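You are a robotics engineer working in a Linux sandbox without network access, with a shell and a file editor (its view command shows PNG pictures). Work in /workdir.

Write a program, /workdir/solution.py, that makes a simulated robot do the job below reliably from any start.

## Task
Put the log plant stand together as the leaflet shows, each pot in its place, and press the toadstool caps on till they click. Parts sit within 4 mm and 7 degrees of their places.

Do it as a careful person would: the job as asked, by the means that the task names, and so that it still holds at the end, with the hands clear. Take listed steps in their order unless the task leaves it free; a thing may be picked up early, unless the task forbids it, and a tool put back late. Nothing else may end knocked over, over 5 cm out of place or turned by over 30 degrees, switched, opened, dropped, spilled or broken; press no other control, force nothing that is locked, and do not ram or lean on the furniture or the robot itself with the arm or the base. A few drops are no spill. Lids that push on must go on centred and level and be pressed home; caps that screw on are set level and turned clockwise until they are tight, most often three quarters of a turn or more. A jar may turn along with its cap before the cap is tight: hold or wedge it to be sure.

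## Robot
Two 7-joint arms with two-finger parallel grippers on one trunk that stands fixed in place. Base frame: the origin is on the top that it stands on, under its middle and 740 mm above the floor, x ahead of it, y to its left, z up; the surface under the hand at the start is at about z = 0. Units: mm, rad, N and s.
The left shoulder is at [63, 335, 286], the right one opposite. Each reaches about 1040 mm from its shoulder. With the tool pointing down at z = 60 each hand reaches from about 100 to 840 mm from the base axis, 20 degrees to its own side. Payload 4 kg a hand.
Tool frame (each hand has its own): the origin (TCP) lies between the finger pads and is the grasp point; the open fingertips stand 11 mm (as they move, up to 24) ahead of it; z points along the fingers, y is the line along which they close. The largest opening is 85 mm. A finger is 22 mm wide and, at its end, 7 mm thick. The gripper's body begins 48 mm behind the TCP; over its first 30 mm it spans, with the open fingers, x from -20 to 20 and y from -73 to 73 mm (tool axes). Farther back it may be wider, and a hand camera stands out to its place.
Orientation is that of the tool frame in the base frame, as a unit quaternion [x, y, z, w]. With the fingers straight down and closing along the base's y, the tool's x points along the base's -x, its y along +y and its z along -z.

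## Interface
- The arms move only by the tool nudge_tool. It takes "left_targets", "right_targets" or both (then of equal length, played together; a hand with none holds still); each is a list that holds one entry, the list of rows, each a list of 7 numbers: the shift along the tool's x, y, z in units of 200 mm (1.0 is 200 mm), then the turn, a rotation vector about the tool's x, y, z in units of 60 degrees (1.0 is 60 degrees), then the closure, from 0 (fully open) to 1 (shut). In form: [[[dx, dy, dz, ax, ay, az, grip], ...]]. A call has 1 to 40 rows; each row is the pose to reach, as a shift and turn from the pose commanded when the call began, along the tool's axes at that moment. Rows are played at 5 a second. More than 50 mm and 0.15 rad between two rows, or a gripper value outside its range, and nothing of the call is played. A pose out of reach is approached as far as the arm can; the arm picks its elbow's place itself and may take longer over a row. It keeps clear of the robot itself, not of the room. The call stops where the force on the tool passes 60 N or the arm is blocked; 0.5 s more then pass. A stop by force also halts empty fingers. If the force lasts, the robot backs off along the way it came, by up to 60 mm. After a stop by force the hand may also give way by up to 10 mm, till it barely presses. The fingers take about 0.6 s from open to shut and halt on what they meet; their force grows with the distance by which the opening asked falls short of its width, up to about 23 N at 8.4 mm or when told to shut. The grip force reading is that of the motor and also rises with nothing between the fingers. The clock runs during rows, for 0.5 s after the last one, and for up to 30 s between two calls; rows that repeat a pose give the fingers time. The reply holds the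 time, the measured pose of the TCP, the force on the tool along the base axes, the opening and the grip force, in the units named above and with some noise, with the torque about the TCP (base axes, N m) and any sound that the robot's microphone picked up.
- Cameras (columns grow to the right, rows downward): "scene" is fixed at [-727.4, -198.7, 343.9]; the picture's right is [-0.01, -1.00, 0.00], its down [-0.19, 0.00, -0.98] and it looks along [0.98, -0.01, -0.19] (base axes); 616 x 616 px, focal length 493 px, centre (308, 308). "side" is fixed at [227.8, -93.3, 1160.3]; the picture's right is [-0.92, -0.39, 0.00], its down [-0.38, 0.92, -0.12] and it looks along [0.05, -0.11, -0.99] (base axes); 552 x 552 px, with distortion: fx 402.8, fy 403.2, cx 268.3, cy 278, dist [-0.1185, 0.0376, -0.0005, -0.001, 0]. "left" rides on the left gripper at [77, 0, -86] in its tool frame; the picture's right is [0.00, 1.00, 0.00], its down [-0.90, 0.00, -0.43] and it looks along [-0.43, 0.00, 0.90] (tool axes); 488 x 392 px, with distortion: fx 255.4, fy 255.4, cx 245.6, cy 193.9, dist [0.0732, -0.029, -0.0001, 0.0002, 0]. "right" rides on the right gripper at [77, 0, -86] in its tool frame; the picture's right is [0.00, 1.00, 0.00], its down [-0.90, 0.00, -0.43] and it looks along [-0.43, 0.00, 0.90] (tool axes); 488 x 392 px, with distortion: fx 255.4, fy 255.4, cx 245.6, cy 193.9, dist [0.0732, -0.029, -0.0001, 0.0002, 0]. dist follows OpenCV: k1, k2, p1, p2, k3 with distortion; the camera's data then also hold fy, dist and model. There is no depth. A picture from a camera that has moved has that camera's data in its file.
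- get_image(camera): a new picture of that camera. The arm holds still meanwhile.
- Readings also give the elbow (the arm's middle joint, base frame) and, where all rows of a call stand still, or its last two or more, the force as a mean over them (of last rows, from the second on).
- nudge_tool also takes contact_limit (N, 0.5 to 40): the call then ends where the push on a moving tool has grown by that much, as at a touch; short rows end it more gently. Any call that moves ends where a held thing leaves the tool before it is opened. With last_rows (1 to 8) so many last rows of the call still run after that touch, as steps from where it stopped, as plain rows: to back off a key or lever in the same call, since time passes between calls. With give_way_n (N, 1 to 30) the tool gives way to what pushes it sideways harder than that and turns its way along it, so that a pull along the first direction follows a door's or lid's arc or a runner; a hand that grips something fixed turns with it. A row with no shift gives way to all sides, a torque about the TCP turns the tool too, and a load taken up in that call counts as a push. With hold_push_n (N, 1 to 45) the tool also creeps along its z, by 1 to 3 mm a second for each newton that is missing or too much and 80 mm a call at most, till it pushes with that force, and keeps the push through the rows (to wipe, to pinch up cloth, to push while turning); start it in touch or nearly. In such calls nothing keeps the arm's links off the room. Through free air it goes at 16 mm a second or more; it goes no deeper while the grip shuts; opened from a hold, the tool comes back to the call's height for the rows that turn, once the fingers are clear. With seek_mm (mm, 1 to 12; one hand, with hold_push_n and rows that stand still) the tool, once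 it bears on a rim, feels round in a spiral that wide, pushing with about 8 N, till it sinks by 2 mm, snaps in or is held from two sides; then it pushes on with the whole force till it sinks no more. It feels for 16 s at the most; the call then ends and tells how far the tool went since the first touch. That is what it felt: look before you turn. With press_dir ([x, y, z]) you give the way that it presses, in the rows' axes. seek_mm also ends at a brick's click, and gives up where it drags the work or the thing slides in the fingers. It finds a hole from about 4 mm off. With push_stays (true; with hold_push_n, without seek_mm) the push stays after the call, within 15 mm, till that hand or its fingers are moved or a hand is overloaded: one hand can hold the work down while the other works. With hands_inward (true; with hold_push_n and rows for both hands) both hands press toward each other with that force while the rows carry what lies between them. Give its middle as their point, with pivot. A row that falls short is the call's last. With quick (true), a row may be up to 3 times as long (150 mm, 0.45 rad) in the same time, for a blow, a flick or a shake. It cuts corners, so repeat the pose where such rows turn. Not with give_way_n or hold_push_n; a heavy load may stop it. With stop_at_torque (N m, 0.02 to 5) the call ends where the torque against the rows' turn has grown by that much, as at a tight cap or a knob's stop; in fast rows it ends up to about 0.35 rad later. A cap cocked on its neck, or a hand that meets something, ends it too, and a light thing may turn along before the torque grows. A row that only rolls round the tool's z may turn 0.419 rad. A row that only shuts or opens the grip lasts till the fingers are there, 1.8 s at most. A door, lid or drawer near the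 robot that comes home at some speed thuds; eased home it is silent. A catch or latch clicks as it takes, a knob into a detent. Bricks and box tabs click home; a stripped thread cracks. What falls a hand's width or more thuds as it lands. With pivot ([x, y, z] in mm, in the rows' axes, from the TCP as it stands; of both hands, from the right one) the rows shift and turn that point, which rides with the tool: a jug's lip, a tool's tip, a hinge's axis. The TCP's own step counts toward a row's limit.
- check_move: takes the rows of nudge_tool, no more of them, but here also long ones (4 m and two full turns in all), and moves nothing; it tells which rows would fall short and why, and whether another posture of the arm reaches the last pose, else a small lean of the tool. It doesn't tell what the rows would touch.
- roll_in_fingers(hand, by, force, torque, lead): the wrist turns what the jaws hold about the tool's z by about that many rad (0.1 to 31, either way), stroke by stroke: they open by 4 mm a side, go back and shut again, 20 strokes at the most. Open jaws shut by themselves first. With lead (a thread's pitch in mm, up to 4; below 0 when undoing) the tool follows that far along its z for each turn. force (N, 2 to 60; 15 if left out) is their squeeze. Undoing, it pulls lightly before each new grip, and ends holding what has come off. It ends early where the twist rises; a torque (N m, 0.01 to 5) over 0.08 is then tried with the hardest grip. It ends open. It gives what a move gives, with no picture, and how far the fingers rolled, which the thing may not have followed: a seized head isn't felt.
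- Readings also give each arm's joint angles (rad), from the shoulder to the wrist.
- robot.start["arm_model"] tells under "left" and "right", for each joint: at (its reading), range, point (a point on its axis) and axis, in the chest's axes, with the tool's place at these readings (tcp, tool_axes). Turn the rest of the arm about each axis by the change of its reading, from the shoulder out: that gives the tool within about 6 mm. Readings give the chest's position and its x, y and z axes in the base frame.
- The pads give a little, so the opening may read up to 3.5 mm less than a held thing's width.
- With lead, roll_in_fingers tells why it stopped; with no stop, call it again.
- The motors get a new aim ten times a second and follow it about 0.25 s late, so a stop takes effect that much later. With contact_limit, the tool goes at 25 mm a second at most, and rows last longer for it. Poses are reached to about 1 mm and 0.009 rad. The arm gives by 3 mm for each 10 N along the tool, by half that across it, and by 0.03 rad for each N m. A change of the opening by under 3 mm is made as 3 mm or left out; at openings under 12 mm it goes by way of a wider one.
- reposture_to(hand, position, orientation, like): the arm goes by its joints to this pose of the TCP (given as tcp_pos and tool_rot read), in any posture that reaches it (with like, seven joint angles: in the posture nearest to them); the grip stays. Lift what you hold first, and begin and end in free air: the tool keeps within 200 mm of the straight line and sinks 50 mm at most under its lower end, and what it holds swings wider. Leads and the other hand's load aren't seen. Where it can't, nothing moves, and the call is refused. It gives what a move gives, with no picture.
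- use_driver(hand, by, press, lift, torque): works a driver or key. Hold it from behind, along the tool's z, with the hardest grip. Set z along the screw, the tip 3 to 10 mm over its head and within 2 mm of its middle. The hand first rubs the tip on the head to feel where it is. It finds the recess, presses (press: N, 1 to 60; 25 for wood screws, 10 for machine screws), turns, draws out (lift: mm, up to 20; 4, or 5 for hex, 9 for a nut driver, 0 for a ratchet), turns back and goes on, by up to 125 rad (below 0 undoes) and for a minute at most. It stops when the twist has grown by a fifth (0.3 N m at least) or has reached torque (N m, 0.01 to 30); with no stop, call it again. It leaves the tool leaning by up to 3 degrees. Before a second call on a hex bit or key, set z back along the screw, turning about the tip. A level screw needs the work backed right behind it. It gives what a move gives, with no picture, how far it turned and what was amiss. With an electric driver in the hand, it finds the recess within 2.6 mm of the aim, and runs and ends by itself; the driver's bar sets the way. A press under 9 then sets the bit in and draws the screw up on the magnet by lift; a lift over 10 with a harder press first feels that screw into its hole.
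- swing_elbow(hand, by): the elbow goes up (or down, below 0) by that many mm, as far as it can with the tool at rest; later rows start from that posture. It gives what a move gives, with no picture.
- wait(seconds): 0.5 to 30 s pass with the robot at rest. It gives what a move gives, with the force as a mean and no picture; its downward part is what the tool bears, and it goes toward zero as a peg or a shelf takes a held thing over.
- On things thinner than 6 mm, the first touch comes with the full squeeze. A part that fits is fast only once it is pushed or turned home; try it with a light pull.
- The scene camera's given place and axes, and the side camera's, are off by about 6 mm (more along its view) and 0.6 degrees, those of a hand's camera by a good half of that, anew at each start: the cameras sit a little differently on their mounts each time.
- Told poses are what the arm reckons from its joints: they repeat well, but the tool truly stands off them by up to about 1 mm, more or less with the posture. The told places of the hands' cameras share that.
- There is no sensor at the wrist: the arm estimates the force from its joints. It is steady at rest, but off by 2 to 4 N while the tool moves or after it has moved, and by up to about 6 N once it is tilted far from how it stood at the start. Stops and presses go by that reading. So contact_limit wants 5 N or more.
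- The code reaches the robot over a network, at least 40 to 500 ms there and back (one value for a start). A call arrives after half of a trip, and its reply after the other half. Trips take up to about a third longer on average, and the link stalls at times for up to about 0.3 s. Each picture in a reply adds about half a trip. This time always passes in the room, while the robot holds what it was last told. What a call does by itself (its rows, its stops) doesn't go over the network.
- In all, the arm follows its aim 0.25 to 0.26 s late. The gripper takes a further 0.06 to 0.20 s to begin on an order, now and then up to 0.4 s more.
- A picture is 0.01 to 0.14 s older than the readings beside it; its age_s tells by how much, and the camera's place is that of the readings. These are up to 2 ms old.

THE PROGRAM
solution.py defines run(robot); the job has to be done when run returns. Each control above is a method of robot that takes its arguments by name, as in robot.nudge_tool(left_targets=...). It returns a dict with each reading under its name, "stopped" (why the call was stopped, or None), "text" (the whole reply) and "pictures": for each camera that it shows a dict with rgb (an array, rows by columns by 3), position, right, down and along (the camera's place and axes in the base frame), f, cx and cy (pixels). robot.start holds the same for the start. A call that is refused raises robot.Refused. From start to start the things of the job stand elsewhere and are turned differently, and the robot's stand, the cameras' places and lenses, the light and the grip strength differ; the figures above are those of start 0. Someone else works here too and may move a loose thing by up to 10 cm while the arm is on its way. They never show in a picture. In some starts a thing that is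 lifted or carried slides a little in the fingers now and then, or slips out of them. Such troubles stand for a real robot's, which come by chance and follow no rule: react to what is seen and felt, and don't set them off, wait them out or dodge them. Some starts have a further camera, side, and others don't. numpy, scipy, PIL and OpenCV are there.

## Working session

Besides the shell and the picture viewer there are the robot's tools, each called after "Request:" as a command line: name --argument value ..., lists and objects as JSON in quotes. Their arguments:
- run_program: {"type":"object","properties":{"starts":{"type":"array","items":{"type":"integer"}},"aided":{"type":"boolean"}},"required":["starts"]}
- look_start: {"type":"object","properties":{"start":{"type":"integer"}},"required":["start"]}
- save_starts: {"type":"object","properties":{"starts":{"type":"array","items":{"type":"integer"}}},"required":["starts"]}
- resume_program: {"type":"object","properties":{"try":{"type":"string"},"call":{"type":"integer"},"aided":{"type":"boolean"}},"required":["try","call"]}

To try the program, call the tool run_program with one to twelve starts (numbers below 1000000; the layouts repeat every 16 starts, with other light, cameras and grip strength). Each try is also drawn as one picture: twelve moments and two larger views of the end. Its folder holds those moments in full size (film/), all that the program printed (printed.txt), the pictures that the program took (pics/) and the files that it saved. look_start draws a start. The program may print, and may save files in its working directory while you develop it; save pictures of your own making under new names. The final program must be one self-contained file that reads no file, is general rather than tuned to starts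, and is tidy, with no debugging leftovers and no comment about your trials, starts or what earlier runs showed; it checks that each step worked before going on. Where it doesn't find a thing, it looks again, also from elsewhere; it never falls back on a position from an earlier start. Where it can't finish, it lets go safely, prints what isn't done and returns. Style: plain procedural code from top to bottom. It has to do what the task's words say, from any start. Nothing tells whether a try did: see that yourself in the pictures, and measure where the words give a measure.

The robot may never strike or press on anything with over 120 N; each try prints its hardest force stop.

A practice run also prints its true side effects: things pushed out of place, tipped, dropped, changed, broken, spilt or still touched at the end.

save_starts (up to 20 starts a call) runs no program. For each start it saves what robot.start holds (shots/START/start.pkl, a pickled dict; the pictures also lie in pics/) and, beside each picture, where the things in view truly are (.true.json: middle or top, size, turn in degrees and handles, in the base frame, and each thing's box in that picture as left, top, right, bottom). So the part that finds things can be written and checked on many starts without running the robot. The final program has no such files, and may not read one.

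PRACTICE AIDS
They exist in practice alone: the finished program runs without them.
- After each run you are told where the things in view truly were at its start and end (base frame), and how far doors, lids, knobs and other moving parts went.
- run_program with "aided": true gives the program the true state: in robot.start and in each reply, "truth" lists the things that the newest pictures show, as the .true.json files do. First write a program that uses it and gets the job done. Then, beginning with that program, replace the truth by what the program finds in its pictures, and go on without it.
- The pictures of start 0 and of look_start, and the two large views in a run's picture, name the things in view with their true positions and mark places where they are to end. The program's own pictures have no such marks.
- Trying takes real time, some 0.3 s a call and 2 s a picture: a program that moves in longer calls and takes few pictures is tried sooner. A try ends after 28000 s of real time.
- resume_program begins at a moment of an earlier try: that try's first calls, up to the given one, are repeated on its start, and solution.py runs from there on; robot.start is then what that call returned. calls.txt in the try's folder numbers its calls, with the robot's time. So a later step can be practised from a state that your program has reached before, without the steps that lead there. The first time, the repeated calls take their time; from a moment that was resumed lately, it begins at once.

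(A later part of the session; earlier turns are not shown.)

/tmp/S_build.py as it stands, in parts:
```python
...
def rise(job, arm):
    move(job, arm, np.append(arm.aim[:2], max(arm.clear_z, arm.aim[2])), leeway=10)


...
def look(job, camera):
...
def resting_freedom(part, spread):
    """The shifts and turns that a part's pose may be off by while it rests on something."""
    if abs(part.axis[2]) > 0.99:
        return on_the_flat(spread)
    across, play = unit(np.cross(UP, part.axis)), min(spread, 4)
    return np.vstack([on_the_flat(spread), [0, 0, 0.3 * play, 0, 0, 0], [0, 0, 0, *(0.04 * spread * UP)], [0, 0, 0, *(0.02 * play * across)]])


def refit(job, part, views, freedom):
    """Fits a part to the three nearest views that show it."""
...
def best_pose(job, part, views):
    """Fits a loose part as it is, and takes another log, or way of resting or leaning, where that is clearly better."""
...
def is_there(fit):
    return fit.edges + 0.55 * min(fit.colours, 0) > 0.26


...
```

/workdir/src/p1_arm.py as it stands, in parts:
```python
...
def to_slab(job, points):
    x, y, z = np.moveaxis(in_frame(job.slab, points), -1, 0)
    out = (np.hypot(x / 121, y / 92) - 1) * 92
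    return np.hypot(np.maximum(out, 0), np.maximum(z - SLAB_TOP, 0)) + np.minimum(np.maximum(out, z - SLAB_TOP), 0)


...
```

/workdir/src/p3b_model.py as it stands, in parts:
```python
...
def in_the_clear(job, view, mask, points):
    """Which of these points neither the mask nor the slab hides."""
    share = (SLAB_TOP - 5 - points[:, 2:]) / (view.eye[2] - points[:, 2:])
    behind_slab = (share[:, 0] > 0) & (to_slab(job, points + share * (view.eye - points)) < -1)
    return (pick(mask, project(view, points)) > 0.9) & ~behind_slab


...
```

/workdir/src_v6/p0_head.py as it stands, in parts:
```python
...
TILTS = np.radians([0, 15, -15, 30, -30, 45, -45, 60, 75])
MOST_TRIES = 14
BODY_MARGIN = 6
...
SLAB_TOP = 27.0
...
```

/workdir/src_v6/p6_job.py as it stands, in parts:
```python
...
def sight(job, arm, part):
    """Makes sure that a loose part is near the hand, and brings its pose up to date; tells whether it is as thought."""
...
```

```bash
cd /workdir; cat src/p4_plan.py
```

```text
# ---------------------------------------------------------------- choosing grips

def open_gap(kind):
    return SHAPES[kind]["width"] + 14


def pad_reach(cosine):
    """How far a fingertip reaches past the point that it pinches, along a line at this cosine to the finger."""
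    return 6 * np.abs(cosine) + 11 * np.sqrt(np.maximum(1 - cosine ** 2, 0))


def over_floor(gap, positions, tools, floor):
    """These TCP positions, raised where the fingertips, at this opening, would touch the floor."""
    down = -tools[..., 2, 2]
    lowest = floor + 1 + pad_reach(down) + (tip_ahead(gap) - 6) * down
    return positions + np.maximum(lowest - positions[..., 2], 0)[..., None] * UP


def floor_of(part):
    return part.foot[2] - foot_height(part.kind, part.axis)


def grip_positions(part, tools):
    """Where the TCP stands when the fingers, turned like this, hold the part."""
    shape, fingers = SHAPES[part.kind], tools[..., 2]
    pinch = part.foot + (shape["grip"] + pad_reach(fingers @ part.axis))[..., None] * part.axis
    return over_floor(shape["width"], pinch - (tip_ahead(shape["width"]) - 6) * fingers, tools, floor_of(part))


def set_positions(held, places, tools):
    """Where the TCP stands when the held part rests on these places."""
    feet = places + foot_height(held.kind, tools.reshape(-1, 3, 3)[0] @ held.axis) * UP
    return over_floor(SHAPES[held.kind]["width"], feet - tools @ held.foot, tools, places[..., 2])


def in_hand(part, position, tool):
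    """The part in the tool's frame; the jaws turn it square to their line of closing."""
    return make_part(part.kind, (part.foot - position) @ tool, unit(part.axis @ tool * [1, 0, 1]))


def held_part(arm):
    return make_part(arm.held.kind, arm.position + arm.rot @ arm.held.foot, arm.rot @ arm.held.axis)


def righting_tilt(axis):
    """The tool's tilt that stands a part with this axis in the hand upright, or the nearest, and what then lacks."""
    wanted = np.arctan2(axis[..., 0], -axis[..., 2])
    tilt = np.clip(wanted, TILTS.min(), TILTS.max())
    return tilt, np.abs(wanted - tilt)


def approaches(job, arm, positions, tools, balls, held_balls, part):
    """Ways straight down to these poses at a part: each has its postures at the top and the bottom, and a cost."""
    but = [part, job.slab] if to_slab(job, positions[0] * [1, 1, 0]) < 0 else [part]
    both, lifts = np.vstack([balls, held_balls]), HEIGHTS[HEIGHTS >= 90]
    gaps = np.array([hand_clearance(job, positions + h * UP, tools, balls, -100, but) for h in HEIGHTS])
    gaps[0, hand_clearance(job, positions, tools, balls, 0, [part]) < -1.5] = -1
    at_top = np.minimum(gaps[-len(lifts):], [hand_clearance(job, positions + h * UP, tools, held_balls, -100, but) for h in lifts])
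    least = np.minimum(np.minimum.accumulate(gaps)[-len(lifts):], at_top + (0 if part is None else 12))
    best = np.argmax(np.minimum(at_top, 18) - lifts[:, None] / 40 - 100 * (least <= 0), 0)
    lifts, gaps = lifts[best], least[best, np.arange(len(best))]
    sight = positions[:, None] + np.linspace(0.35, 0.8, 4)[:, None] * (tools @ CAMERA_AT)[:, None]
    hidden = np.minimum(to_work(job, sight, but), to_mast(sight)).min(1) < 8
    usable = np.flatnonzero(gaps > 0)
    tops, which = postures(arm, positions[usable] + lifts[usable, None] * UP, tools[usable])
    which = usable[which]
    q, gap, room = tops, gaps[which], joint_room(arm, tops)
    for share in (1, 0.66, 0.33, -0.05):
        if not len(q):
            break
        q, reached = follow(arm, q, positions[which] + share * lifts[which, None] * UP, tools[which], 3)
        room = np.minimum(room, joint_room(arm, q))
        gap = np.minimum(gap, arm_clearance(job, arm, q, both, alone=True))
        good = reached & (room > 0.07) & (gap > 0) & (np.abs(q[:, 3]) > 0.3)
        q, tops, which, gap, room = q[good], tops[good], which[good], gap[good], room[good]
    cost = 6 * np.exp(-gap / 7) + 10 * np.maximum(0.3 - room, 0) + lifts[which] / 150 + 3 * hidden[which]
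    cost += job.unease * job.random.random(len(positions))[which]
    return [SimpleNamespace(arm=arm, part=part, top=tops[k], bottom=q[k], position=positions[i], tool=tools[i], lift=lifts[i], cost=cost[k])
            for k, i in enumerate(which)]


def ways_to_take(job, arm, part, tilt):
    tools = tool_down(YAWS + np.arctan2(part.axis[1], part.axis[0]), tilt)
    tools = tools[np.abs(tools[:, :, 1] @ part.axis) < 0.27]
    positions = grip_positions(part, tools)
    holding = hand_balls(SHAPES[part.kind]["width"], in_hand(part, positions[0], tools[0]))
    return approaches(job, arm, positions, tools, hand_balls(open_gap(part.kind)), holding, part)


def ways_to_set(job, arm, held, places, part=None, righted=1.0):
    """Ways to stand the held part on one of these places, with the tool leant by this share of what rights the part."""
    tools = tool_down(np.tile(YAWS, len(places)), righted * righting_tilt(held.axis)[0])
    positions = set_positions(held, np.repeat(places, len(YAWS), 0), tools)
    holding = hand_balls(SHAPES[held.kind]["width"], held)
    return approaches(job, arm, positions, tools, hand_balls(open_gap(held.kind)), holding, part)


def total_cost(way):
    return way.cost + 0.7 * joint_distance(way.top, way.arm.q)


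def plan_grips(job, parts, seat=None):
    """Ways to take one of these parts so that the same hand can stand it on the seat, or else on the table."""
    plans = []
    for tilt in TILTS if seat is None else TILTS[:5]:
        if seat is not None and plans and min(map(total_cost, plans)) < 4 + 4 * abs(tilt):
            break
        for part in parts:
            for arm in job.arms.values():
                takes = ways_to_take(job, arm, part, tilt)
                if takes and seat is not None:
                    puts = ways_to_set(job, arm, in_hand(part, takes[0].position, takes[0].tool), seat[None], part)
                    tops, costs = np.array([put.top for put in puts]), np.array([put.cost for put in puts])
                    takes = takes if puts else []
                for take in takes:
                    put_tilt, lacking = righting_tilt(part.axis @ take.tool)
                    take.cost += 2 * (abs(tilt) + tilt ** 2 + put_tilt ** 4) + 25 * lacking
                    take.cost += 0 if seat is None else (joint_distance(take.top, tops) + costs).min()
                plans += takes
    return plans


def ways_to_press(job, cap):
    """Ways to bring shut fingertips down on a cap."""
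    ways = []
    for tilt in TILTS[:7]:
        tools = tool_down(YAWS, tilt)
        positions = cap.foot + (SHAPES["cap"]["height"] + 7 * abs(np.sin(tilt))) * UP - tip_ahead(0) * tools[:, :, 2]
        for arm in job.arms.values():
            ways += approaches(job, arm, positions, tools, hand_balls(0), hand_balls(0), cap)
        if ways:
            break
    return ways


def ways_to_push(job, part, yaws, tilts):
    """Ways to set shut fingertips beside a part, each with a stroke that pushes it out to where it has more room."""
    own, shut, middle = np.array(part_balls(part)), hand_balls(0), middle_of(part)
    but = [part, job.slab] if floor_of(part) > SLAB_TOP / 2 else [part]
    ways = []
    for yaw, heading in zip(YAWS, ring(len(YAWS))):
        centres = own[:, :3] + np.outer([0, 10, 20, 35, 55], heading)[:, None]
        gaps = [to_work(job, centres, but), to_room(job, centres), to_robot(job, centres), from_bench_edge(job, centres) - 90]
        room = (np.minimum.reduce(gaps) - own[:, 3]).min(1)
        if room.min() < min(room[0], 5) - 2.5:
            continue
        tools = tool_down(yaw + np.repeat(yaws, len(tilts)), np.tile(tilts, len(yaws)))
        behind = np.max((middle - own[:, :3]) @ heading + own[:, 3]) + 19
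        tips = middle * [1, 1, 0] - behind * heading
        positions = over_floor(0, tips - (tip_ahead(0) - 6) * tools[:, :, 2], tools, floor_of(part) + 2)
        stroke = 65 * heading
        clear = np.min([hand_clearance(job, positions + t * stroke, tools, shut, 0, but) for t in (0.25, 0.5, 0.75, 1)], 0) > 0
        for arm in job.arms.values() if clear.any() else ():
            for way in approaches(job, arm, positions[clear], tools[clear], shut, shut, None):
                way.stroke, way.cost = stroke, way.cost - min(room[-1], 45) / 3
                ways.append(way)
    return [way for way in sorted(ways, key=total_cost)[:100] if can_slide(job, way.arm, way.bottom, way.position + way.stroke, way.tool)]


def can_slide(job, arm, q, position, tool):
    q, reached = follow(arm, q, position, tool, 6)
    return reached[0] and joint_room(arm, q)[0] > 0.05 and arm_clearance(job, arm, q, hand_balls(0), alone=True)[0] > 0


def with_parts(job, parts):
    """The job as it would stand with just these parts about."""
    return SimpleNamespace(**dict(vars(job), parts=parts, unease=0))


def can_take(job, part, tilts, most_cost):
    return any(way.cost < most_cost for tilt in tilts for arm in job.arms.values() for way in ways_to_take(job, arm, part, tilt))


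def gets_hemmed_in(job, part):
    """Whether the stand, once built up to this part's turn, would leave the fingers no good way to it."""
    turn = max(step for step, (kind, _, _) in enumerate(STEPS) if kind == part.kind)
    later = with_parts(job, [make_part(STEPS[step][0], seat_of(job, step)) for step in range(turn)])
    return to_slab(job, part.foot) < 170 and not can_take(later, part, TILTS[:7], 6)


def in_the_way(job, part):
    """Parts, loose or topmost on the stand, that have to go before a hand can take this one, or at least push it."""
    left, gone = [other for other in job.parts if other is not part], []
    stuck = not ways_to_push(job, part, YAWS[::6], TILTS[:5])
    for other in sorted(left, key=lambda other: to_part(middle_of(part) + 60 * UP, other))[:10]:
        stack = [other] if other.step is None else [one for one in stack_on(job, STEPS[other.step][1]) if one.step >= other.step]
        if stack[-1].kind == "cap" and stack[-1].step is not None:
            continue
        left, gone = [one for one in left if not any(one is above for above in stack)], [stack[-1]] + gone
        then = with_parts(job, left)
        if can_take(then, part, TILTS, 9) or stuck and ways_to_push(then, part, YAWS[::6], TILTS[:5]):
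            return gone
    return []


def free_places(job):
    """Some places on the table that are near the slab and well clear of everything, most of all of what has fallen."""
    cells = table_cells(job, 30, 480, -650) + 10 * UP
    fallen = [to_part(cells, part) - 130 for part in job.parts if part.axis[2] < 0.99]
    room = np.minimum.reduce([to_work(job, cells), to_room(job, cells) - 40, to_robot(job, cells) - 50, *fallen])
    worth = np.minimum(room, 130) - 0.25 * np.linalg.norm(cells[:, :2] - job.slab[:2], axis=1) + job.random.normal(0, 25, len(cells))
    return cells[np.argsort(np.where(room > 65, -worth, 1000 - room))[:16]] * [1, 1, 0]
```

```bash
cd /workdir; cat src/p5_stock.py
```

```text
# ---------------------------------------------------------------- taking stock

def table_cells(job, pitch, half_width, front, back=-30):
    return on_table(job.wall, np.mgrid[-half_width:half_width:pitch, front:back:pitch].reshape(2, -1).T)


def seat_of(job, step):
    _, peg, height = STEPS[step]
    return on_table(job.slab, PEGS[peg], height)


def least_seen(job, views, visited, cells):
    """The middle of the patch among these cells that the views show worst, and how much it lacks, from 0 to 1."""
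    cells = cells + 15 * UP
    cells = cells[(np.minimum(to_room(job, cells), to_robot(job, cells)) > 12) & [not is_near(cell, visited) for cell in cells]]
    seen = np.zeros(len(cells))
    for view in views:
        mask = cv2.erode(mask_of(job, view), np.ones((15, 15)), borderValue=0)
        shown = pick(mask, project(view, cells)) * (0.3 + 0.7 * pick(mask, project(view, cells + 80 * UP)))
        seen += shown * np.minimum((400 / np.linalg.norm(cells - view.eye, axis=1)) ** 2, 1.5)
    nearness = np.exp(-np.linalg.norm(cells[:, None] - cells, axis=-1) / 50)
    lack = nearness @ np.exp(-seen) / nearness.sum(1).max()
    return cells[np.argmax(lack)], lack.max()


def survey(job, views):
    """Adds views to these till the part of the table on which the kit lies is well seen."""
    views, visited, cells = list(views), [], table_cells(job, 30, 530, -700, -150)
    for _ in range(20):
        spot, lack = least_seen(job, views, visited, cells[cells[:, 0] > -70])
        if lack < 0.12:
            break
        visited.append(spot)
        yaws = YAWS + job.random.uniform(0, 1)
        for tilt, height in ((0, 380), (-0.3, 380), (-0.3, 450), (-0.55, 340)):
            arm = bring_camera(job, job.arms.values(), spot, tool_down(yaws, tilt), height)
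            if arm is not None:
                views.append(look(job, arm.hand))
                break
    return views


def look_round(job, arms, spot, height, tilt=0.0):
    """Views of a spot from three sides."""
    views, first = [], job.random.uniform(0, 2 * np.pi)
    for side in range(3):
        yaws = first + np.radians(120 * side + np.arange(-45, 46, 15))
        for higher, lean in ((0, tilt), (45, tilt), (45, 0.0), (100, 0.0)):
            arm = bring_camera(job, arms, spot, tool_down(yaws, lean), height + higher)
            if arm is not None:
                views.append(look(job, arm.hand))
                break
    return views


def look_closely(job, spot):
    return look_round(job, job.arms.values(), spot, 225 + spot[2], tilt=-0.3)


def find_leaflet(job):
    """Finds the leaflet, and by it roughly the wall. The hands turn their cameras round till it shows."""
    for attempt in range(5):
        views = [look(job, camera) for camera in job.robot.start["pictures"] if attempt or camera != "side"]
        job.leaflet = search_leaflet(job, views, (450, 0, -np.pi / 2), (350, 600, np.pi / 2), 20000 * (1 + attempt))
        if job.leaflet is not None:
            job.wall = np.append(on_table(job.leaflet, (0, 120))[:2], job.leaflet[2])
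            return
        for arm in job.arms.values():
            rolled = np.append(arm.q[:6], (arm.q[6] + 3.8) % 5.2 - 2.6)
            run_path(job, arm, [rolled])
    raise Setback("the leaflet is not to be seen")


def balance_colours(job, views):
    for hand, arm in job.arms.items():
        own = [view for view in views if view.hand == hand]
        if own:
            arm.white = table_colour(own)
        for view in own:
            develop(view, arm.white)


def calibrate(job, views, height):
    """Adds views of the slab by each hand to these, and finds from them how the cameras sit on the hands."""
    earlier = len(views)
    for arm in job.arms.values():
        views += look_round(job, [arm], on_table(job.slab, (0, 0), SLAB_TOP), height)
    balance_colours(job, views)
    fit = fit_slab(job, views, job.slab, 6, calibrate=True)
    if np.any((fit.counts > 40)[earlier:] & (fit.shares < 0.4)[earlier:]):
        raise Setback("the views of the slab disagree")
    job.slab = fit.pose
    for arm, mount in zip(job.arms.values(), fit.mounts):
        arm.mount = mount


def get_bearings(job):
    """Finds the room, the slab and the parts, and calibrates the hands' cameras."""
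    if job.leaflet is None:
        find_leaflet(job)
    views = survey(job, [])
    balance_colours(job, views)
    leaflet = search_leaflet(job, views, job.leaflet, (25, 25, 0.1), 300)
    job.leaflet = job.leaflet if leaflet is None else leaflet
    job.wall, job.wall_doubt = find_wall(job, views)
    job.slab = search_slab(job, views, on_table(job.wall, (0, -420))[:2], 450)
    if job.slab is None:
        raise Setback("the slab is not to be seen")
    calibrate(job, views, 300)
    find_loose_parts(job, views)
    calibrate(job, views, 170)


def track_slab(job, views, doubt):
    """Brings the slab's pose, and that of the parts on it, up to date; tells how far it has gone."""
    fit = fit_slab(job, views, job.slab, doubt)
    if fit.counts.sum() < 15:
        return 0.0
    if fit.shares @ fit.counts < 0.45 * fit.counts.sum():
        rough = search_slab(job, views, job.slab[:2], 130 + 40 * job.unease)
        fit = None if rough is None else fit_slab(job, views, rough, 5)
        if fit is None or fit.shares @ fit.counts < max(0.6 * fit.counts.sum(), 45):
            raise Setback("the slab is not where it was")
    gone = np.linalg.norm(on_table(fit.pose, list(PEGS.values())) - on_table(job.slab, list(PEGS.values())), axis=1).max()
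    job.slab = fit.pose
    for part in job.parts:
        if part.step is not None:
            part.foot = seat_of(job, part.step)
    return gone


def is_there(fit):
    return fit.edges + 0.55 * min(fit.colours, 0) > 0.26


def is_at(fit, seat):
    """Whether a fit is as near to a seat as the cameras can tell; a part that is not home stands high or askew."""
    off = fit.foot - seat
    return np.hypot(*off[:2]) < 5.5 and -6 < off[2] < 3.5 and fit.axis[2] > np.cos(np.radians(7))


def is_seated(job, part, views):
    """Whether the views leave no doubt that the part is on its seat, or don't show that seat."""
    snug = refit(job, part, views, on_the_flat(1))
    askew = refit(job, part, views, ANY_WAY)
    off = not part.clicked and not is_at(askew, part.foot)
    # A stalk takes on the slab's tint, so only its outline tells.
    there = snug.edges > 0.18 if part.kind == "stalk" else is_there(snug)
    return not snug.seen or (there and not (off and snug.seen > 1.5 and askew.merit > snug.merit + 0.25))


def steps_done(job):
    return [part.step for part in job.parts if part.step is not None]


def stack_on(job, peg):
    """The parts on a peg, from the lowest up."""
    return sorted((part for part in job.parts if part.step is not None and STEPS[part.step][1] == peg), key=lambda part: part.step)


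def forget(job, part):
    job.parts = [other for other in job.parts if other is not part]


def missing_kinds(job):
    known = [part.kind for part in job.parts] + [arm.held.kind for arm in job.arms.values() if arm.held is not None]
    return [kind for kind in SHAPES if known.count(kind) < sum(step[0] == kind for step in STEPS)]


def open_steps(job):
    """For each peg, the first step that is not done."""
    left = [[step for step, (_, on, _) in enumerate(STEPS) if on == peg and step not in steps_done(job)] for peg in PEGS]
    return sorted(steps[0] for steps in left if steps)


def candidates(job, views, fallen):
    """Fits of the missing parts to the views: standing on the table, or with fallen anywhere and in any pose."""
    cells = table_cells(job, 5, 720 if fallen else 540, -780)
    masks = [mask_of(job, view) for view in views]
    if not fallen:
        cells = cells[to_slab(job, cells) > 0]
        for view, mask in zip(views, masks):
            blot(view, mask, np.vstack([on_table(job.slab, slab_outline()[0] * 1.08, z) for z in (0, SLAB_TOP)]))
    fits = []
    for kind in missing_kinds(job):
        places = likely_places(job, kind, views, masks, cells, rest_axes(kind) if fallen else [UP])
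        fits += [refit(job, part, views, resting_freedom(part, 4)) for part in places[:24 if fallen else 6]]
        if fallen:
            fits += [refit(job, make_part(kind, seat_of(job, step)), views, ANY_WAY) for step in open_steps(job)]
    return sorted((fit for fit in fits if sureness(fit) > 0.4 and fit.edges > 0.15), key=lambda fit: -fit.merit)


def is_near(point, spots):
    return any(np.linalg.norm((point - spot)[:2]) < 50 for spot in spots)


def search_parts(job, views, visited):
    """Notes the missing parts that the views show beyond doubt, and gives the likeliest places of the others.

    A part that doesn't stand on the table counts only near a spot that was visited for a close look."""
    hunches = []
    for fallen in (True, False) if visited else (False, True):
        for fit in candidates(job, views, fallen) if missing_kinds(job) else ():
            shape, middle = SHAPES[fit.kind], middle_of(fit)
            room = min(to_robot(job, middle), to_mast(middle), *(to_part(middle, part) for part in job.parts))
            if room < min(shape["radius"], shape["height"] / 2) - 9 or fit.kind not in missing_kinds(job):
                continue
            close = is_near(middle, visited)
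            fit = best_pose(job, fit, views) if close or not fallen else fit
            sure = fit.kind in missing_kinds(job) and fit.edges > 0.3 and sureness(fit) > (1 if fit.seen > 1.5 else 1.2)
            if sure and (close and fit.seen > 1.5 or not fallen and fit.axis[2] == 1):
                job.parts.append(fit)
            elif not close:
                hunches.append(fit)
    hunches.sort(key=lambda fit: np.linalg.norm(fit.foot[:2] - job.slab[:2]) / 2000 - fit.edges * min(fit.seen, 2) ** 0.5)
    return [middle_of(fit) for fit in hunches if fit.kind in missing_kinds(job)]


def find_loose_parts(job, views):
    """Finds the loose parts in these views; for those that don't show, looks closer and from elsewhere."""
    job.parts, visited = [part for part in job.parts if part.step is not None], []
    hunches = search_parts(job, views, visited)
    while missing_kinds(job) and len(visited) < 9:
        job.floor = max(45, *(SHAPES[kind]["height"] + 11 for kind in missing_kinds(job)))
        visited.append(hunches[0] if hunches and len(visited) % 3 < 2 else least_seen(job, views, visited, table_cells(job, 30, 720, -780))[0])
        views = views + look_closely(job, visited[-1])
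        hunches = search_parts(job, views, visited)
    job.floor, job.vain_searches = 45, job.vain_searches + 1 if missing_kinds(job) else 0
    for part in job.parts:
        for step in open_steps(job) if part.step is None else ():
            if STEPS[step][0] == part.kind and is_at(part, seat_of(job, step)):
                part.foot, part.axis, part.step = seat_of(job, step), UP, step


def take_stock(job):
    """Checks the slab and the topmost parts on it and, if the hands are free, finds all loose parts anew.

    Where a part has gone from its seat, the one under it is still to be checked."""
    built = len(steps_done(job))
    views = look_round(job, job.arms.values(), on_table(job.slab, (0, 0), 70), 340, tilt=-0.3)
    if not views:
        raise Setback("no camera gets to the slab")
    track_slab(job, views, 3)
    for part in [part for peg in PEGS for part in stack_on(job, peg)[-1:]]:
        if not is_seated(job, part, views) and not is_seated(job, part, views + look_closely(job, middle_of(part))):
            forget(job, part)
    if open_steps(job) and all(arm.held is None for arm in job.arms.values()):
        find_loose_parts(job, survey(job, views))
    job.stale = len(steps_done(job)) < built
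```

```bash
cd /workdir; cat src/p6_job.py; cat dev/spy.py dev/inj.py; cat dev/h8.py
```

```text
# ---------------------------------------------------------------- handling the parts

def go_over(job, ways, gap=None):
    """Takes an arm to the top of the best of these ways that it can get to, and gives that way; else None."""
    ways = sorted(ways, key=total_cost)
    for _ in range(5):
        if not ways:
            break
        way = ways[0]
        if gap is not None and abs(way.arm.gap - gap) > 3:
            slide(job, way.arm, closure=closure_for(gap))
        if travel(job, way.arm, way.top, [way.bottom]):
            way.arm.clear_z = way.position[2] + way.lift
            return way
        ways = [other for other in ways if other.arm is not way.arm or joint_distance(other.top, way.top) > 0.8]
    return None


def sight(job, arm, part):
    """Makes sure that a loose part is near the hand, and brings its pose up to date; tells whether it is as thought."""
    fit = best_pose(job, part, [look(job, arm.hand)])
    if not is_there(fit) or fit.kind != part.kind:
        raise Setback("the %s is not where it was" % part.kind)
    as_thought = fit.axis @ part.axis > 0.94 and np.linalg.norm(middle_of(fit) - middle_of(part)) < 8
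    part.foot, part.axis = fit.foot, fit.axis
    return as_thought


def fit_held(job, arm, view, freedom):
    return fit_part(job, held_part(arm), [view], [np.ones_like(view.free)], freedom)


def take(job, way):
    """Goes down on a part, looking at it on the way, grips it, measures it in the fingers and lifts it."""
    arm, part = way.arm, way.part
    over_part = min(hull_of(part)[:, 2].max() + 36 - way.position[2], way.lift)
    for height, pace in ((over_part, {}), (0, GENTLY), (0, GENTLY)):
        if not sight(job, arm, part):
            return rise(job, arm)
        target = grip_positions(part, way.tool) + height * UP
        if np.linalg.norm(target - arm.aim) > 1.5:
            move(job, arm, target, way.tool, **pace)
    slide(job, arm, closure=1)
    if abs(arm.gap - SHAPES[part.kind]["width"]) > 5:
        slide(job, arm, closure=closure_for(open_gap(part.kind)))
        raise Setback("the fingers missed the %s" % part.kind)
    forget(job, part)
    arm.held = in_hand(part, arm.position, arm.rot)
    arm.held.foot[1] = 0
    fit = fit_held(job, arm, look(job, arm.hand), resting_freedom(part, 2))
    if fit.edges > 0.25:
        arm.held = in_hand(fit, arm.position, arm.rot)
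    rise(job, arm)


def push_clear(job, parts):
    """Pushes one of these parts, which the fingers don't get round, out into the open; tells whether it could."""
    for yaws, tilts in ((YAWS[::6], TILTS[:5]), (YAWS[::2], TILTS[1:8])):
        way = go_over(job, [way for part in parts for way in ways_to_push(job, part, yaws, tilts)], 0)
        if way is not None:
            break
    else:
        return False
    job.stale = True
    move(job, way.arm, way.position + 45 * UP, way.tool)
    move(job, way.arm, way.position, **GENTLY)
    slide(job, way.arm, way.position + way.stroke, step=3, contact_limit=8)
    move(job, way.arm, way.position)
    rise(job, way.arm)
    return True


def pick_up(job, parts, errand=None):
    """Takes one of these parts for a step, or else to be set down elsewhere; tells whether a hand got at one."""
    ways = plan_grips(job, parts, None if errand is None else seat_of(job, errand))
    way = go_over(job, ways, max(open_gap(part.kind) for part in parts))
    if way is not None:
        way.arm.errand = errand
        take(job, way)
    return way is not None


def make_room(job, parts):
    """Takes away a part that hems in one of these, off the stand if need be; tells whether it could."""
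    return any(pick_up(job, [other]) for part in parts for other in in_the_way(job, part))


def get_out(job, parts):
    """Takes one of these parts to put it elsewhere, or else does something toward that; tells whether it could."""
    if not parts or pick_up(job, parts):
        return bool(parts)
    job.tangles += 1
    return any(remedy(job, parts) for remedy in ((push_clear, make_room) if job.tangles % 3 else (make_room, push_clear)))


def fetch(job, step):
    """Takes a part for this step. First, though, what is in the way, has fallen or is badly placed is put elsewhere."""
    loose = [part for part in job.parts if part.step is None]
    if get_out(job, [part for part in loose if to_slab(job, middle_of(part) * [1, 1, 0]) < 0]):
        return
    if get_out(job, [part for part in loose if part.kind != STEPS[step][0] and gets_hemmed_in(job, part)]):
        return
    wanted = [part for part in loose if part.kind == STEPS[step][0]]
    standing = [part for part in wanted if part.axis[2] > 0.99]
    if not (standing and pick_up(job, standing, step) or get_out(job, wanted)):
        raise Setback("no hand gets at the %s" % STEPS[step][0])


def check_hold(job, arm, view):
    """Measures how the held part has slid in the fingers; tells whether it is still held as it was taken."""
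    if has_lost(arm):
        raise Setback("the %s left the hand" % arm.held.kind)
    slid = fit_held(job, arm, view, [[0, 0, 8, 0, 0, 0]])
    pad = np.array([[*(5 * arm.rot[:, 0]), 0, 0, 0], [*(6 * arm.rot[:, 2]), 0, 0, 0], [0, 0, 0, *(0.15 * arm.rot[:, 1])]])
    turned = fit_held(job, arm, view, pad)
    best = turned if turned.merit > slid.merit + 0.3 else slid
    if best.edges > 0.25:
        arm.held = in_hand(best, arm.position, arm.rot)
    return best is slid


def release(job, arm):
    slide(job, arm, closure=closure_for(open_gap(arm.held.kind)))
    if arm.gap < SHAPES[arm.held.kind]["width"] + 8:
        take_readings(job, job.robot.wait(seconds=1))
    arm.held = None
    rise(job, arm)


def stands_off(job, arm, step):
    """How far the held part is above its seat."""
    check_hold(job, arm, look(job, arm.hand))
    return held_part(arm).foot[2] - seat_of(job, step)[2]


def seat(job, arm):
    """Carries the held part over its seat, feels it down onto it, lets go and sees that it sits."""
    step, kind = arm.errand, arm.held.kind
    way = None
    if step in open_steps(job) and abs(arm.gap - SHAPES[kind]["width"]) < 5:
        way = go_over(job, ways_to_set(job, arm, arm.held, seat_of(job, step)[None]))
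    if way is None:
        arm.errand = None
        return
    for height, doubt in ((SHAPES[kind]["socket"] + 14, 2), (None, 1)):
        view = look(job, arm.hand)
        if not check_hold(job, arm, view) or track_slab(job, [view], doubt) > 8:
            return rise(job, arm)
        target = set_positions(arm.held, seat_of(job, step), way.tool)
        move(job, arm, np.append(target[:2], arm.aim[2]) if height is None else target + height * UP, way.tool)
    clicks = job.clicks
    slide(job, arm, target - 5 * UP, step=4, contact_limit=6)
    slide(job, arm, np.append(arm.aim[:2], target[2] - 5), step=2, contact_limit=10 if kind == "cap" else 14)
    if stands_off(job, arm, step) > 3.5:
        slide(job, arm, dwell=10, hold_push_n=10, seek_mm=4, press_dir=(-UP @ arm.aim_rot).tolist())
        if stands_off(job, arm, step) > 3.5:
            arm.errand = None
            raise Setback("the %s did not go onto its seat" % kind)
    part = make_part(kind, seat_of(job, step), UP, step)
    job.parts.append(part)
    release(job, arm)
    part.clicked = job.clicks > clicks
    view = look(job, arm.hand)
    track_slab(job, [view], 2)
    if not is_seated(job, part, [view]):
        raise Setback("the %s doesn't seem to sit on its seat" % kind)
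    job.unease = 0


def set_down(job, arm):
    """Stands the held part on a free place of the table; if it can't be turned far enough, it topples upright."""
    check_hold(job, arm, look(job, arm.hand))
    for righted in (1, 1, 0.9, 0.75, 0.4, 0):
        way = go_over(job, ways_to_set(job, arm, arm.held, free_places(job), righted=righted))
        if way is not None:
            break
    else:
        raise Setback("there is no place to set the %s down" % arm.held.kind)
    move(job, arm, way.position + 25 * UP, way.tool)
    slide(job, arm, way.position - 3 * UP, step=3, contact_limit=7)
    if has_lost(arm):
        raise Setback("the %s left the hand" % arm.held.kind)
    part = make_part(arm.held.kind, middle_of(held_part(arm)) * [1, 1, 0])
    job.parts.append(part)
    release(job, arm)
    sight(job, arm, part)


def press(job, cap):
    """Presses a cap with shut fingertips, a little harder each time, till it clicks."""
    way = go_over(job, ways_to_press(job, cap), 0)
    if way is None:
        raise Setback("no hand gets at the cap")
    arm, offset = way.arm, way.position - cap.foot
    move(job, arm, way.position + 25 * UP, way.tool)
    view = look(job, arm.hand)
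    if track_slab(job, [view], 1) > 8:
        return rise(job, arm)
    if not is_seated(job, cap, [view]):
        raise Setback("the cap is not on its stalk")
    move(job, arm, cap.foot + offset + 8 * UP, way.tool)
    clicks, at_rest = job.clicks, arm.force[2]
    slide(job, arm, cap.foot + offset - 3 * UP, step=2, contact_limit=10)
    for _ in range(7):
        if job.clicks > clicks or arm.force[2] - at_rest > 36 or arm.position[2] < (cap.foot + offset)[2] - 7:
            break
        slide(job, arm, arm.aim - 2.5 * UP)
    rise(job, arm)
    cap.clicked, cap.presses = job.clicks > clicks, cap.presses + 1
    job.stale = not cap.clicked and cap.presses == 1


# ---------------------------------------------------------------- the job

def next_step(job):
    """The first of the leaflet's steps that is left and can be done, or None."""
    loose = [part.kind for part in job.parts if part.step is None]
    steps = [step for step in open_steps(job) if STEPS[step][0] in loose]
    steps += [cap.step for cap in job.parts if cap.kind == "cap" and cap.step is not None and not cap.clicked and cap.presses < 3]
    return min((step for step in steps if job.tries[step] < MOST_TRIES), default=None)


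def advance(job):
    """Does the next thing that is to be done; False when nothing is left."""
    holder = next((arm for arm in job.arms.values() if arm.held is not None), None)
    step = next_step(job)
    in_doubt = (step is None and not job.checked) or (missing_kinds(job) and job.vain_searches < 3)
    if not job.ready:
        get_bearings(job)
        job.ready, job.stale, job.unease = True, False, 0
    elif job.stale or (holder is None and in_doubt):
        take_stock(job)
        job.checked = holder is None
    elif holder is not None and holder.errand is None:
        set_down(job, holder)
    elif holder is not None:
        job.tries[holder.errand] += 1
        seat(job, holder)
    elif step is not None:
        job.tries[step] += 1
        job.checked = False
        cap = next((part for part in job.parts if part.step == step), None)
        fetch(job, step) if cap is None else press(job, cap)
    else:
        return False
    return True


def recover(job):
    """After a setback: lets things come to rest and takes the hands up and clear."""
    job.stale, job.unease = True, job.unease + 1
    take_readings(job, job.robot.wait(seconds=2))
    for arm in job.arms.values():
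        if has_lost(arm):
            arm.held = None
        if arm.clear_z > arm.position[2] + 4:
            slide(job, arm, np.append(arm.aim[:2], arm.clear_z))


def let_go(job, arm):
    """Lowers what a hand still holds till it rests, opens, and goes back up."""
    arm.clear_z = arm.aim[2]
    for _ in range(3):
        if slide(job, arm, np.append(arm.aim[:2], max(arm.aim[2] - 190, 10)), step=5, contact_limit=7)["stopped"]:
            break
    slide(job, arm, closure=closure_for(open_gap(arm.held.kind)))
    slide(job, arm, np.append(arm.aim[:2], arm.clear_z))


def run(robot):
    job = SimpleNamespace(
        robot=robot, arms={hand: make_arm(robot.start, hand) for hand in HANDS}, random=np.random.default_rng(0),
        models={kind: make_model(shape["profile"]) for kind, shape in SHAPES.items()},
        leaflet=None, wall=None, wall_doubt=0.07, floor=130, slab=None, parts=[],
        ready=False, stale=False, checked=False, unease=0, vain_searches=0, tangles=0, clicks=0, tries=[0] * len(STEPS))
    take_readings(job, robot.start)
    for arm in job.arms.values():
        arm.aim, arm.aim_rot = arm.position, arm.rot
    for _ in range(150):
        try:
            if job.unease > 15 or not advance(job):
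                break
        except Setback as setback:
            print("Setback:", setback)
            recover(job)
    for arm in job.arms.values():
        if arm.held is not None:
            let_go(job, arm)
    done = [part.step for part in job.parts if part.kind != "cap" or part.clicked]
    undone = ["%s (%s peg)" % STEPS[step][:2] for step in range(len(STEPS)) if step not in done]
    print("Not done: " + ", ".join(undone) if undone else "The plant stand is put together.")


# ================================================================ development wrapper
import pickle,time,traceback,sys
KIND={'toadstool stalk':'stalk','toadstool cap':'cap','log saucer':'saucer'}
LOG=[]; REP=[]; G=SimpleNamespace(job=None,stage='',keep=False)
np.set_printoptions(linewidth=220,suppress=True,precision=2)
class Spy:
    def __init__(s,robot): s.r=robot; s.start=robot.start; s.Refused=robot.Refused; s.last=robot.start; s.truth=robot.start.get('truth'); s.n=0
    def __getattr__(s,name):
        f=getattr(s.r,name)
        def call(**kw):
            s.n+=1
            try: r=f(**kw)
            except s.Refused as e:
                if 'like' in kw: REP.append(dict(kw,n=s.n,q0=s.last[kw['hand']+'_joint angles'],q1=None,other=s.last[HANDS[kw['hand']=='left']+'_joint angles'],gap=s.last[kw['hand']+'_finger_gap'],why=str(e)))
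                print('REFUSED',s.n,name,e,np.round(kw.get('like',[]),2)); raise
            if 'like' in kw: REP.append(dict(kw,n=s.n,q0=s.last[kw['hand']+'_joint angles'],q1=r[kw['hand']+'_joint angles'],other=s.last[HANDS[kw['hand']=='left']+'_joint angles'],gap=s.last[kw['hand']+'_finger_gap'],why=r['stopped'],dt=r['time_s']-s.last['time_s']))
            if 'truth' in r: s.truth=r['truth']
            if 'time_s' in r:
                s.last=r
                h=kw.get('hand') or ('left' if 'left_targets' in kw else 'right')
                extra=[l for l in r['text'].split('\n') if not l.startswith(('stopped','time_s','left_','right_','chest','left joints','right joints'))]
                opt={k:v for k,v in kw.items() if k not in('left_targets','right_targets','hand','position','orientation','like','press_dir')}
                dq=np.abs(np.array(kw['like'])-r[h+'_joint angles']).max().round(2) if 'like' in kw else ''
                print('   ',s.n,name[:5],h[0],r['time_s'],r[h+'_tcp_pos'],'F',r[h+'_ft_force'],'gap',r[h+'_finger_gap'],r[h+'_finger_force'],dq,opt or '',extra or '','STOP '+r['stopped'].replace('the force on the tool changed by as much as was asked','contact')[:90].split('; the commanded')[0] if r['stopped'] else '')
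            elif name=='get_image':
                j=G.job; cam=kw['camera']
                if 'heard' in r['text']: print('HEARD IN PICTURE',r['text'])
                state=None if j is None else pickle.dumps(dict(parts=j.parts,slab=j.slab,leaflet=j.leaflet,wall=j.wall,arms={h:dict(mount=a.mount,white=a.white,held=a.held) for h,a in j.arms.items()}))
                p=dict(r['pictures'][cam]); p.pop('rgb') if not G.keep else None
                LOG.append(dict(n=s.n,sum=int(r['pictures'][cam]['rgb'].sum()),pic=p,cam=cam,tag=G.stage,state=state,read={k:v for k,v in s.last.items() if k not in('pictures','truth','arm_model')},truth=r.get('truth')))
            return r
        return call
def true_of(kind,middle):
    T=[t for t in G.job.robot.truth or [] if KIND.get(t['name'],t['name'])==kind]
    if not T: return ''
    t=min(T,key=lambda t:np.linalg.norm(np.array(t['centre'])-middle))
    return 'err %s tilt %s'%((middle-t['centre']).round(1),t['tilt'])
def say_part(p):
    s='%s mid %s tilt %.0f'%(p.kind,middle_of(p).round(0),np.degrees(np.arccos(np.clip(p.axis[2],-1,1))))
    if hasattr(p,'merit'): s+=' e%.2f c%.2f s%.1f'%(p.edges,p.colours,p.seen)
    return s+' '+true_of(p.kind,middle_of(p))
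def hook(name,before=None,after=None,stage=False):
    f=globals()[name]
    def g(*a,**k):
        old=G.stage
        if stage: G.stage=name
        if before: before(*a,**k)
        t=time.process_time()
        try: r=f(*a,**k)
        finally: G.stage=old
        if after: after(r,time.process_time()-t,*a,**k)
        return r
    globals()[name]=g
def slab_err(pose):
    for t in G.job.robot.truth or []:
        if 'slab' in t['name']:
            d=(pose-[*t['centre'][:2],np.radians(t['yaw'])])*[1,1,57.3]; d[2]=(d[2]+180)%360-180; return d.round(1)
def set_job(job): G.job=job
hook('advance',before=set_job)
for nm in ('get_bearings','take_stock','set_down','press','survey','look_round','find_leaflet','recover'): hook(nm,before=lambda *a,nm=nm,**k:print('>>',nm,'pic',len(LOG)),stage=True)
hook('fetch',before=lambda job,step:print('>> fetch',step,STEPS[step],'pic',len(LOG)),stage=True)
hook('seat',before=lambda job,arm:print('>> seat',arm.errand,arm.hand,'pic',len(LOG)),stage=True)
hook('go_over',after=lambda w,t,job,ways,*a:print('  way',len(ways),None if w is None else (w.arm.hand,'tilt',round(float(np.degrees(righting_tilt(UP@w.tool)[0]))),'cost',round(float(w.cost),1),'lift',int(w.lift)),'cpu %.1f'%t))
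hook('least_seen',after=lambda r,t,*a:print('  least_seen',r[0].round(),'%.2f'%r[1]))
hook('plan_grips',after=lambda r,t,*a:print('  plan_grips',len(r),'cpu %.1f'%t))
hook('fit_slab',after=lambda f,t,*a,**k:print('  slab',f.pose.round(2),'err',slab_err(f.pose),'n',f.counts.astype(int),'sh',f.shares,'cpu %.1f'%t,*(['\n    strains',f.strains.round(1),'mounts',(f.mounts/[1,1,1,.003,.003,.003]).round(1).tolist()] if k.get('calibrate') else [])))
hook('search_flat',after=lambda r,t,*a:print('  search_flat',r[0].round(2),round(float(r[1]),2),'cpu %.1f'%t))
hook('candidates',after=lambda r,t,job,views,fallen:print('  candidates fallen' if fallen else '  candidates',len(views),'cpu %.1f'%t,*['\n      '+say_part(p) for p in r[:(8 if fallen else 17)]]))
hook('search_parts',after=lambda r,t,job,views,vis:print('  FOUND cpu %.1f missing'%t,missing_kinds(job),'visited',np.round(vis[-1:]),'hunches',np.round(r[:3]).tolist(),*['\n      '+say_part(p) for p in job.parts if p.step is None and p.axis[2]<0.99]))
hook('is_seated',after=lambda r,t,job,part,views:print('  is_seated',r,say_part(part)))
hook('sight',after=lambda r,t,job,arm,part:None if r else print('  SIGHT changed',say_part(part)))
hook('best_pose',after=lambda r,t,job,part,views:print('    best moved',(middle_of(r)-middle_of(part)).round(1),say_part(r)) if len(views)==1 or r.axis[2]<1 else None)
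_fit=fit_part
def fit_part(job,part,views,masks,freedom,*a):
    r=_fit(job,part,views,masks,freedom,*a)
    if sys._getframe(1).f_code.co_name =='fit_held' or sys._getframe(2).f_code.co_name=='is_seated': print('    fit',len(freedom),'moved',(middle_of(r)-middle_of(part)).round(1),say_part(r))
    return r
_run=run
def run(robot):
    t=time.time(); c=time.process_time()
    try: _run(Spy(robot))
    except Exception: print('CRASH',traceback.format_exc())
    import resource; print('REAL %.0f CPU %.0f pics %d MB %d'%(time.time()-t,time.process_time()-c,len(LOG),resource.getrusage(0).ru_maxrss/1024))
    pickle.dump(LOG,open('log.pkl','wb')); pickle.dump(REP,open('rep.pkl','wb')); print('\n'*3000)


# ---------------- forced drops
I=SimpleNamespace(R=None,left=3,p=0.3,kinds={'saucer':1.3,'cap':1.3})
_run_path=run_path
def run_path(job,arm,path):
    if I.R is None: I.R=np.random.default_rng(int(job.robot.start['pictures']['left']['rgb'].sum()))
    R=I.R
    if not(G.stage=='seat' and arm.held is not None and I.left>0 and R.random()<I.p*I.kinds.get(arm.held.kind,0.8)): return _run_path(job,arm,path)
    I.left-=1; kind=arm.held.kind
    qs=np.vstack([between(a,b,0.05) for a,b in zip([arm.q]+path,path)]); f=max(0,R.uniform(-0.3,0.7)); k=int(f*len(qs))
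    if k>2:
        ends=np.cumsum([len(between(a,b,0.05)) for a,b in zip([arm.q]+path,path)])
        _run_path(job,arm,[p for p,e in zip(path,ends) if e<k]+[qs[k]])
    for k in range(12):
        lean=R.uniform(0.5,1.2) if kind in('cap','saucer') else R.uniform(0.2,0.6)
        turn=np.array([0,lean*R.choice([-1,1,1]),0]); q=arm.q; good=True
        for s in np.linspace(0,1,7)[1:]:
            q,ok=follow(arm,q,arm.aim,arm.aim_rot@Rotation.from_rotvec(s*turn).as_matrix())
            good&=bool(ok[0] and joint_room(arm,q)[0]>0.1 and clearance(job,arm,q,hand_balls(85,arm.held))[0]>10)
        if good: slide(job,arm,arm.aim,arm.aim_rot@Rotation.from_rotvec(turn).as_matrix()); break
    print('INJECT',kind,middle_of(held_part(arm)).round(),'lean',np.degrees(np.arccos(held_part(arm).axis[2])).round())
    slide(job,arm,closure=0); slide(job,arm,closure=1)
    raise Setback('injected drop of the '+kind)
"""replay sight on pictures: python h8.py run idx..."""
from rp import *
S=build(); run=sys.argv[1]; L=rlog(run); job=new_job(S,run); ims=[]
for i in map(int,sys.argv[2:]):
    v=view_at(S,job,L[i]); arm=job.arms[L[i]['cam']]
    part=min([p for p in job.parts if p.step is None],key=lambda p:np.linalg.norm((S.middle_of(p)-arm.position)[:2]))
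    first=S.refit(job,part,[v],S.resting_freedom(part,4)); best=S.best_pose(job,part,[v])
    for n,f in (('was',part),('first',first),('best',best)): print(i,n,f.kind,S.middle_of(f).round(1),f.axis,*(['e %.2f c %.2f s %.2f'%(f.edges,f.colours,f.seen)] if n!='was' else []))
    Z=2; im=cv2.resize(v.rgb,None,fx=Z,fy=Z,interpolation=cv2.INTER_CUBIC); m=cv2.resize(S.mask_of(job,v,part),None,fx=Z,fy=Z)
    im[...,2]=np.where(m<0.5,np.minimum(im[...,2].astype(int)+50,255),im[...,2])
    draw(S,job,im,v,first,(0,255,0),Z); draw(S,job,im,v,best,(255,0,0),Z); ims.append(im[100:700,200:800].copy())
sheet(ims,3,'/workdir/view/v.png')
```

```bash
cd /workdir; cat > /tmp/edit5.py <<'EOF'
import re
def sub(f,a,b):
    s=open('src/'+f).read(); assert s.count(a)==1,(f,a,s.count(a)); open('src/'+f,'w').write(s.replace(a,b))
sub('p3b_model.py','''    share = (SLAB_TOP - 5 - points[:, 2:]) / (view.eye[2] - points[:, 2:])
    behind_slab = (share[:, 0] > 0) & (to_slab(job, points + share * (view.eye - points)) < -1)
''','''    over_slab = points + (SLAB_TOP - points[:, 2:]) / (view.eye[2] - points[:, 2:]) * (view.eye - points)
    behind_slab = (points[:, 2] < SLAB_TOP - 4) & (to_slab(job, over_slab * [1, 1, 0]) < 1)
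''')
sub('p6_job.py','''def sight(job, arm, part):
    """Makes sure that a loose part is near the hand, and brings its pose up to date; tells whether it is as thought."""
    fit = best_pose(job, part, [look(job, arm.hand)])
    if not is_there(fit) or fit.kind != part.kind:
''','''def sight(job, arm, part, from_above=True):
    """Makes sure that a loose part is near the hand, and brings its pose up to date; tells whether it is as thought.

    Only a view from above tells how the part rests. If the part is hidden, the fingers have to tell."""
    views = [look(job, arm.hand)]
    fit = refit(job, part, views, resting_freedom(part, 4))
    if not fit.seen:
        return True
    fit = best_pose(job, part, views) if from_above else fit
    if not is_there(fit) or fit.kind != part.kind:
''')
sub('p6_job.py','''        if not sight(job, arm, part):
            return rise(job, arm)
''','''        if not sight(job, arm, part, from_above=not pace):
            return rise(job, arm)
''')
sub('p0_head.py','MOST_TRIES = 14','MOST_TRIES = 20')
sub('p6_job.py','for _ in range(150):','for _ in range(200):')
EOF
python /tmp/edit5.py; grep -n "sight" dev/mc.py dev/spy.py; ls runs | grep ^020; cd dev; python h8.py $(ls -d ../runs/020_start72 | xargs basename) 87 88 91 94 97 100
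```

```text
dev/mc.py:101:    def sight(job,arm,part):
dev/mc.py:142:    new=dict(slide=slide,run_path=run_path,get_bearings=get_bearings,take_stock=take_stock,sight=sight,release=release,fit_held=fit_held,take_readings=take_readings,
dev/spy.py:73:hook('sight',after=lambda r,t,job,arm,part:None if r else print('  SIGHT changed',say_part(part)))
020_start66
020_start67
020_start69
020_start72
020_start73
020_start74
020_start75
020_start76
020_start77
87 was stalk [278.2 -54.5   9.7] [ 0.28 -0.95 -0.11]
87 first stalk [278.  -54.4   9.2] [ 0.28 -0.96 -0.09] e 0.62 c 0.79 s 0.94
87 best stalk [277.9 -54.6   9.5] [ 0.28 -0.96 -0.09] e 0.62 c 0.79 s 0.93
88 was stalk [278.  -54.7   9.6] [ 0.28 -0.96 -0.1 ]
88 first stalk [277.8 -52.4   9. ] [ 0.27 -0.96 -0.09] e 0.55 c 0.88 s 0.76
88 best stalk [277.9 -53.1   9.4] [ 0.27 -0.96 -0.08] e 0.56 c 0.88 s 0.76
91 was stalk [277.9 -54.9  10. ] [ 0.28 -0.95 -0.1 ]
91 first stalk [277.6 -54.6   9.7] [ 0.26 -0.96 -0.09] e 0.59 c 0.83 s 0.74
91 best stalk [277.7 -54.6   9.7] [ 0.27 -0.96 -0.09] e 0.58 c 0.82 s 0.74
94 was stalk [278.  -52.6   7.5] [ 0.28 -0.95 -0.12]
94 first stalk [278.  -51.4   8. ] [ 0.29 -0.95 -0.11] e 0.54 c 0.82 s 0.76
94 best stalk [277.8 -51.1   7.9] [ 0.28 -0.95 -0.09] e 0.53 c 0.83 s 0.76
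97 was stalk [277.8 -55.   10.3] [ 0.28 -0.95 -0.1 ]
97 first stalk [277.8 -54.7  10.1] [ 0.27 -0.96 -0.09] e 0.61 c 0.84 s 0.75
97 best stalk [277.7 -54.1   9.7] [ 0.27 -0.96 -0.1 ] e 0.62 c 0.85 s 0.75
100 was stalk [277.9 -54.1   9.5] [ 0.29 -0.95 -0.09]
100 first stalk [277.2 -54.    9.7] [ 0.26 -0.96 -0.07] e 0.60 c 0.81 s 0.75
100 best stalk [277.4 -53.9   9.7] [ 0.27 -0.96 -0.07] e 0.57 c 0.80 s 0.76
```

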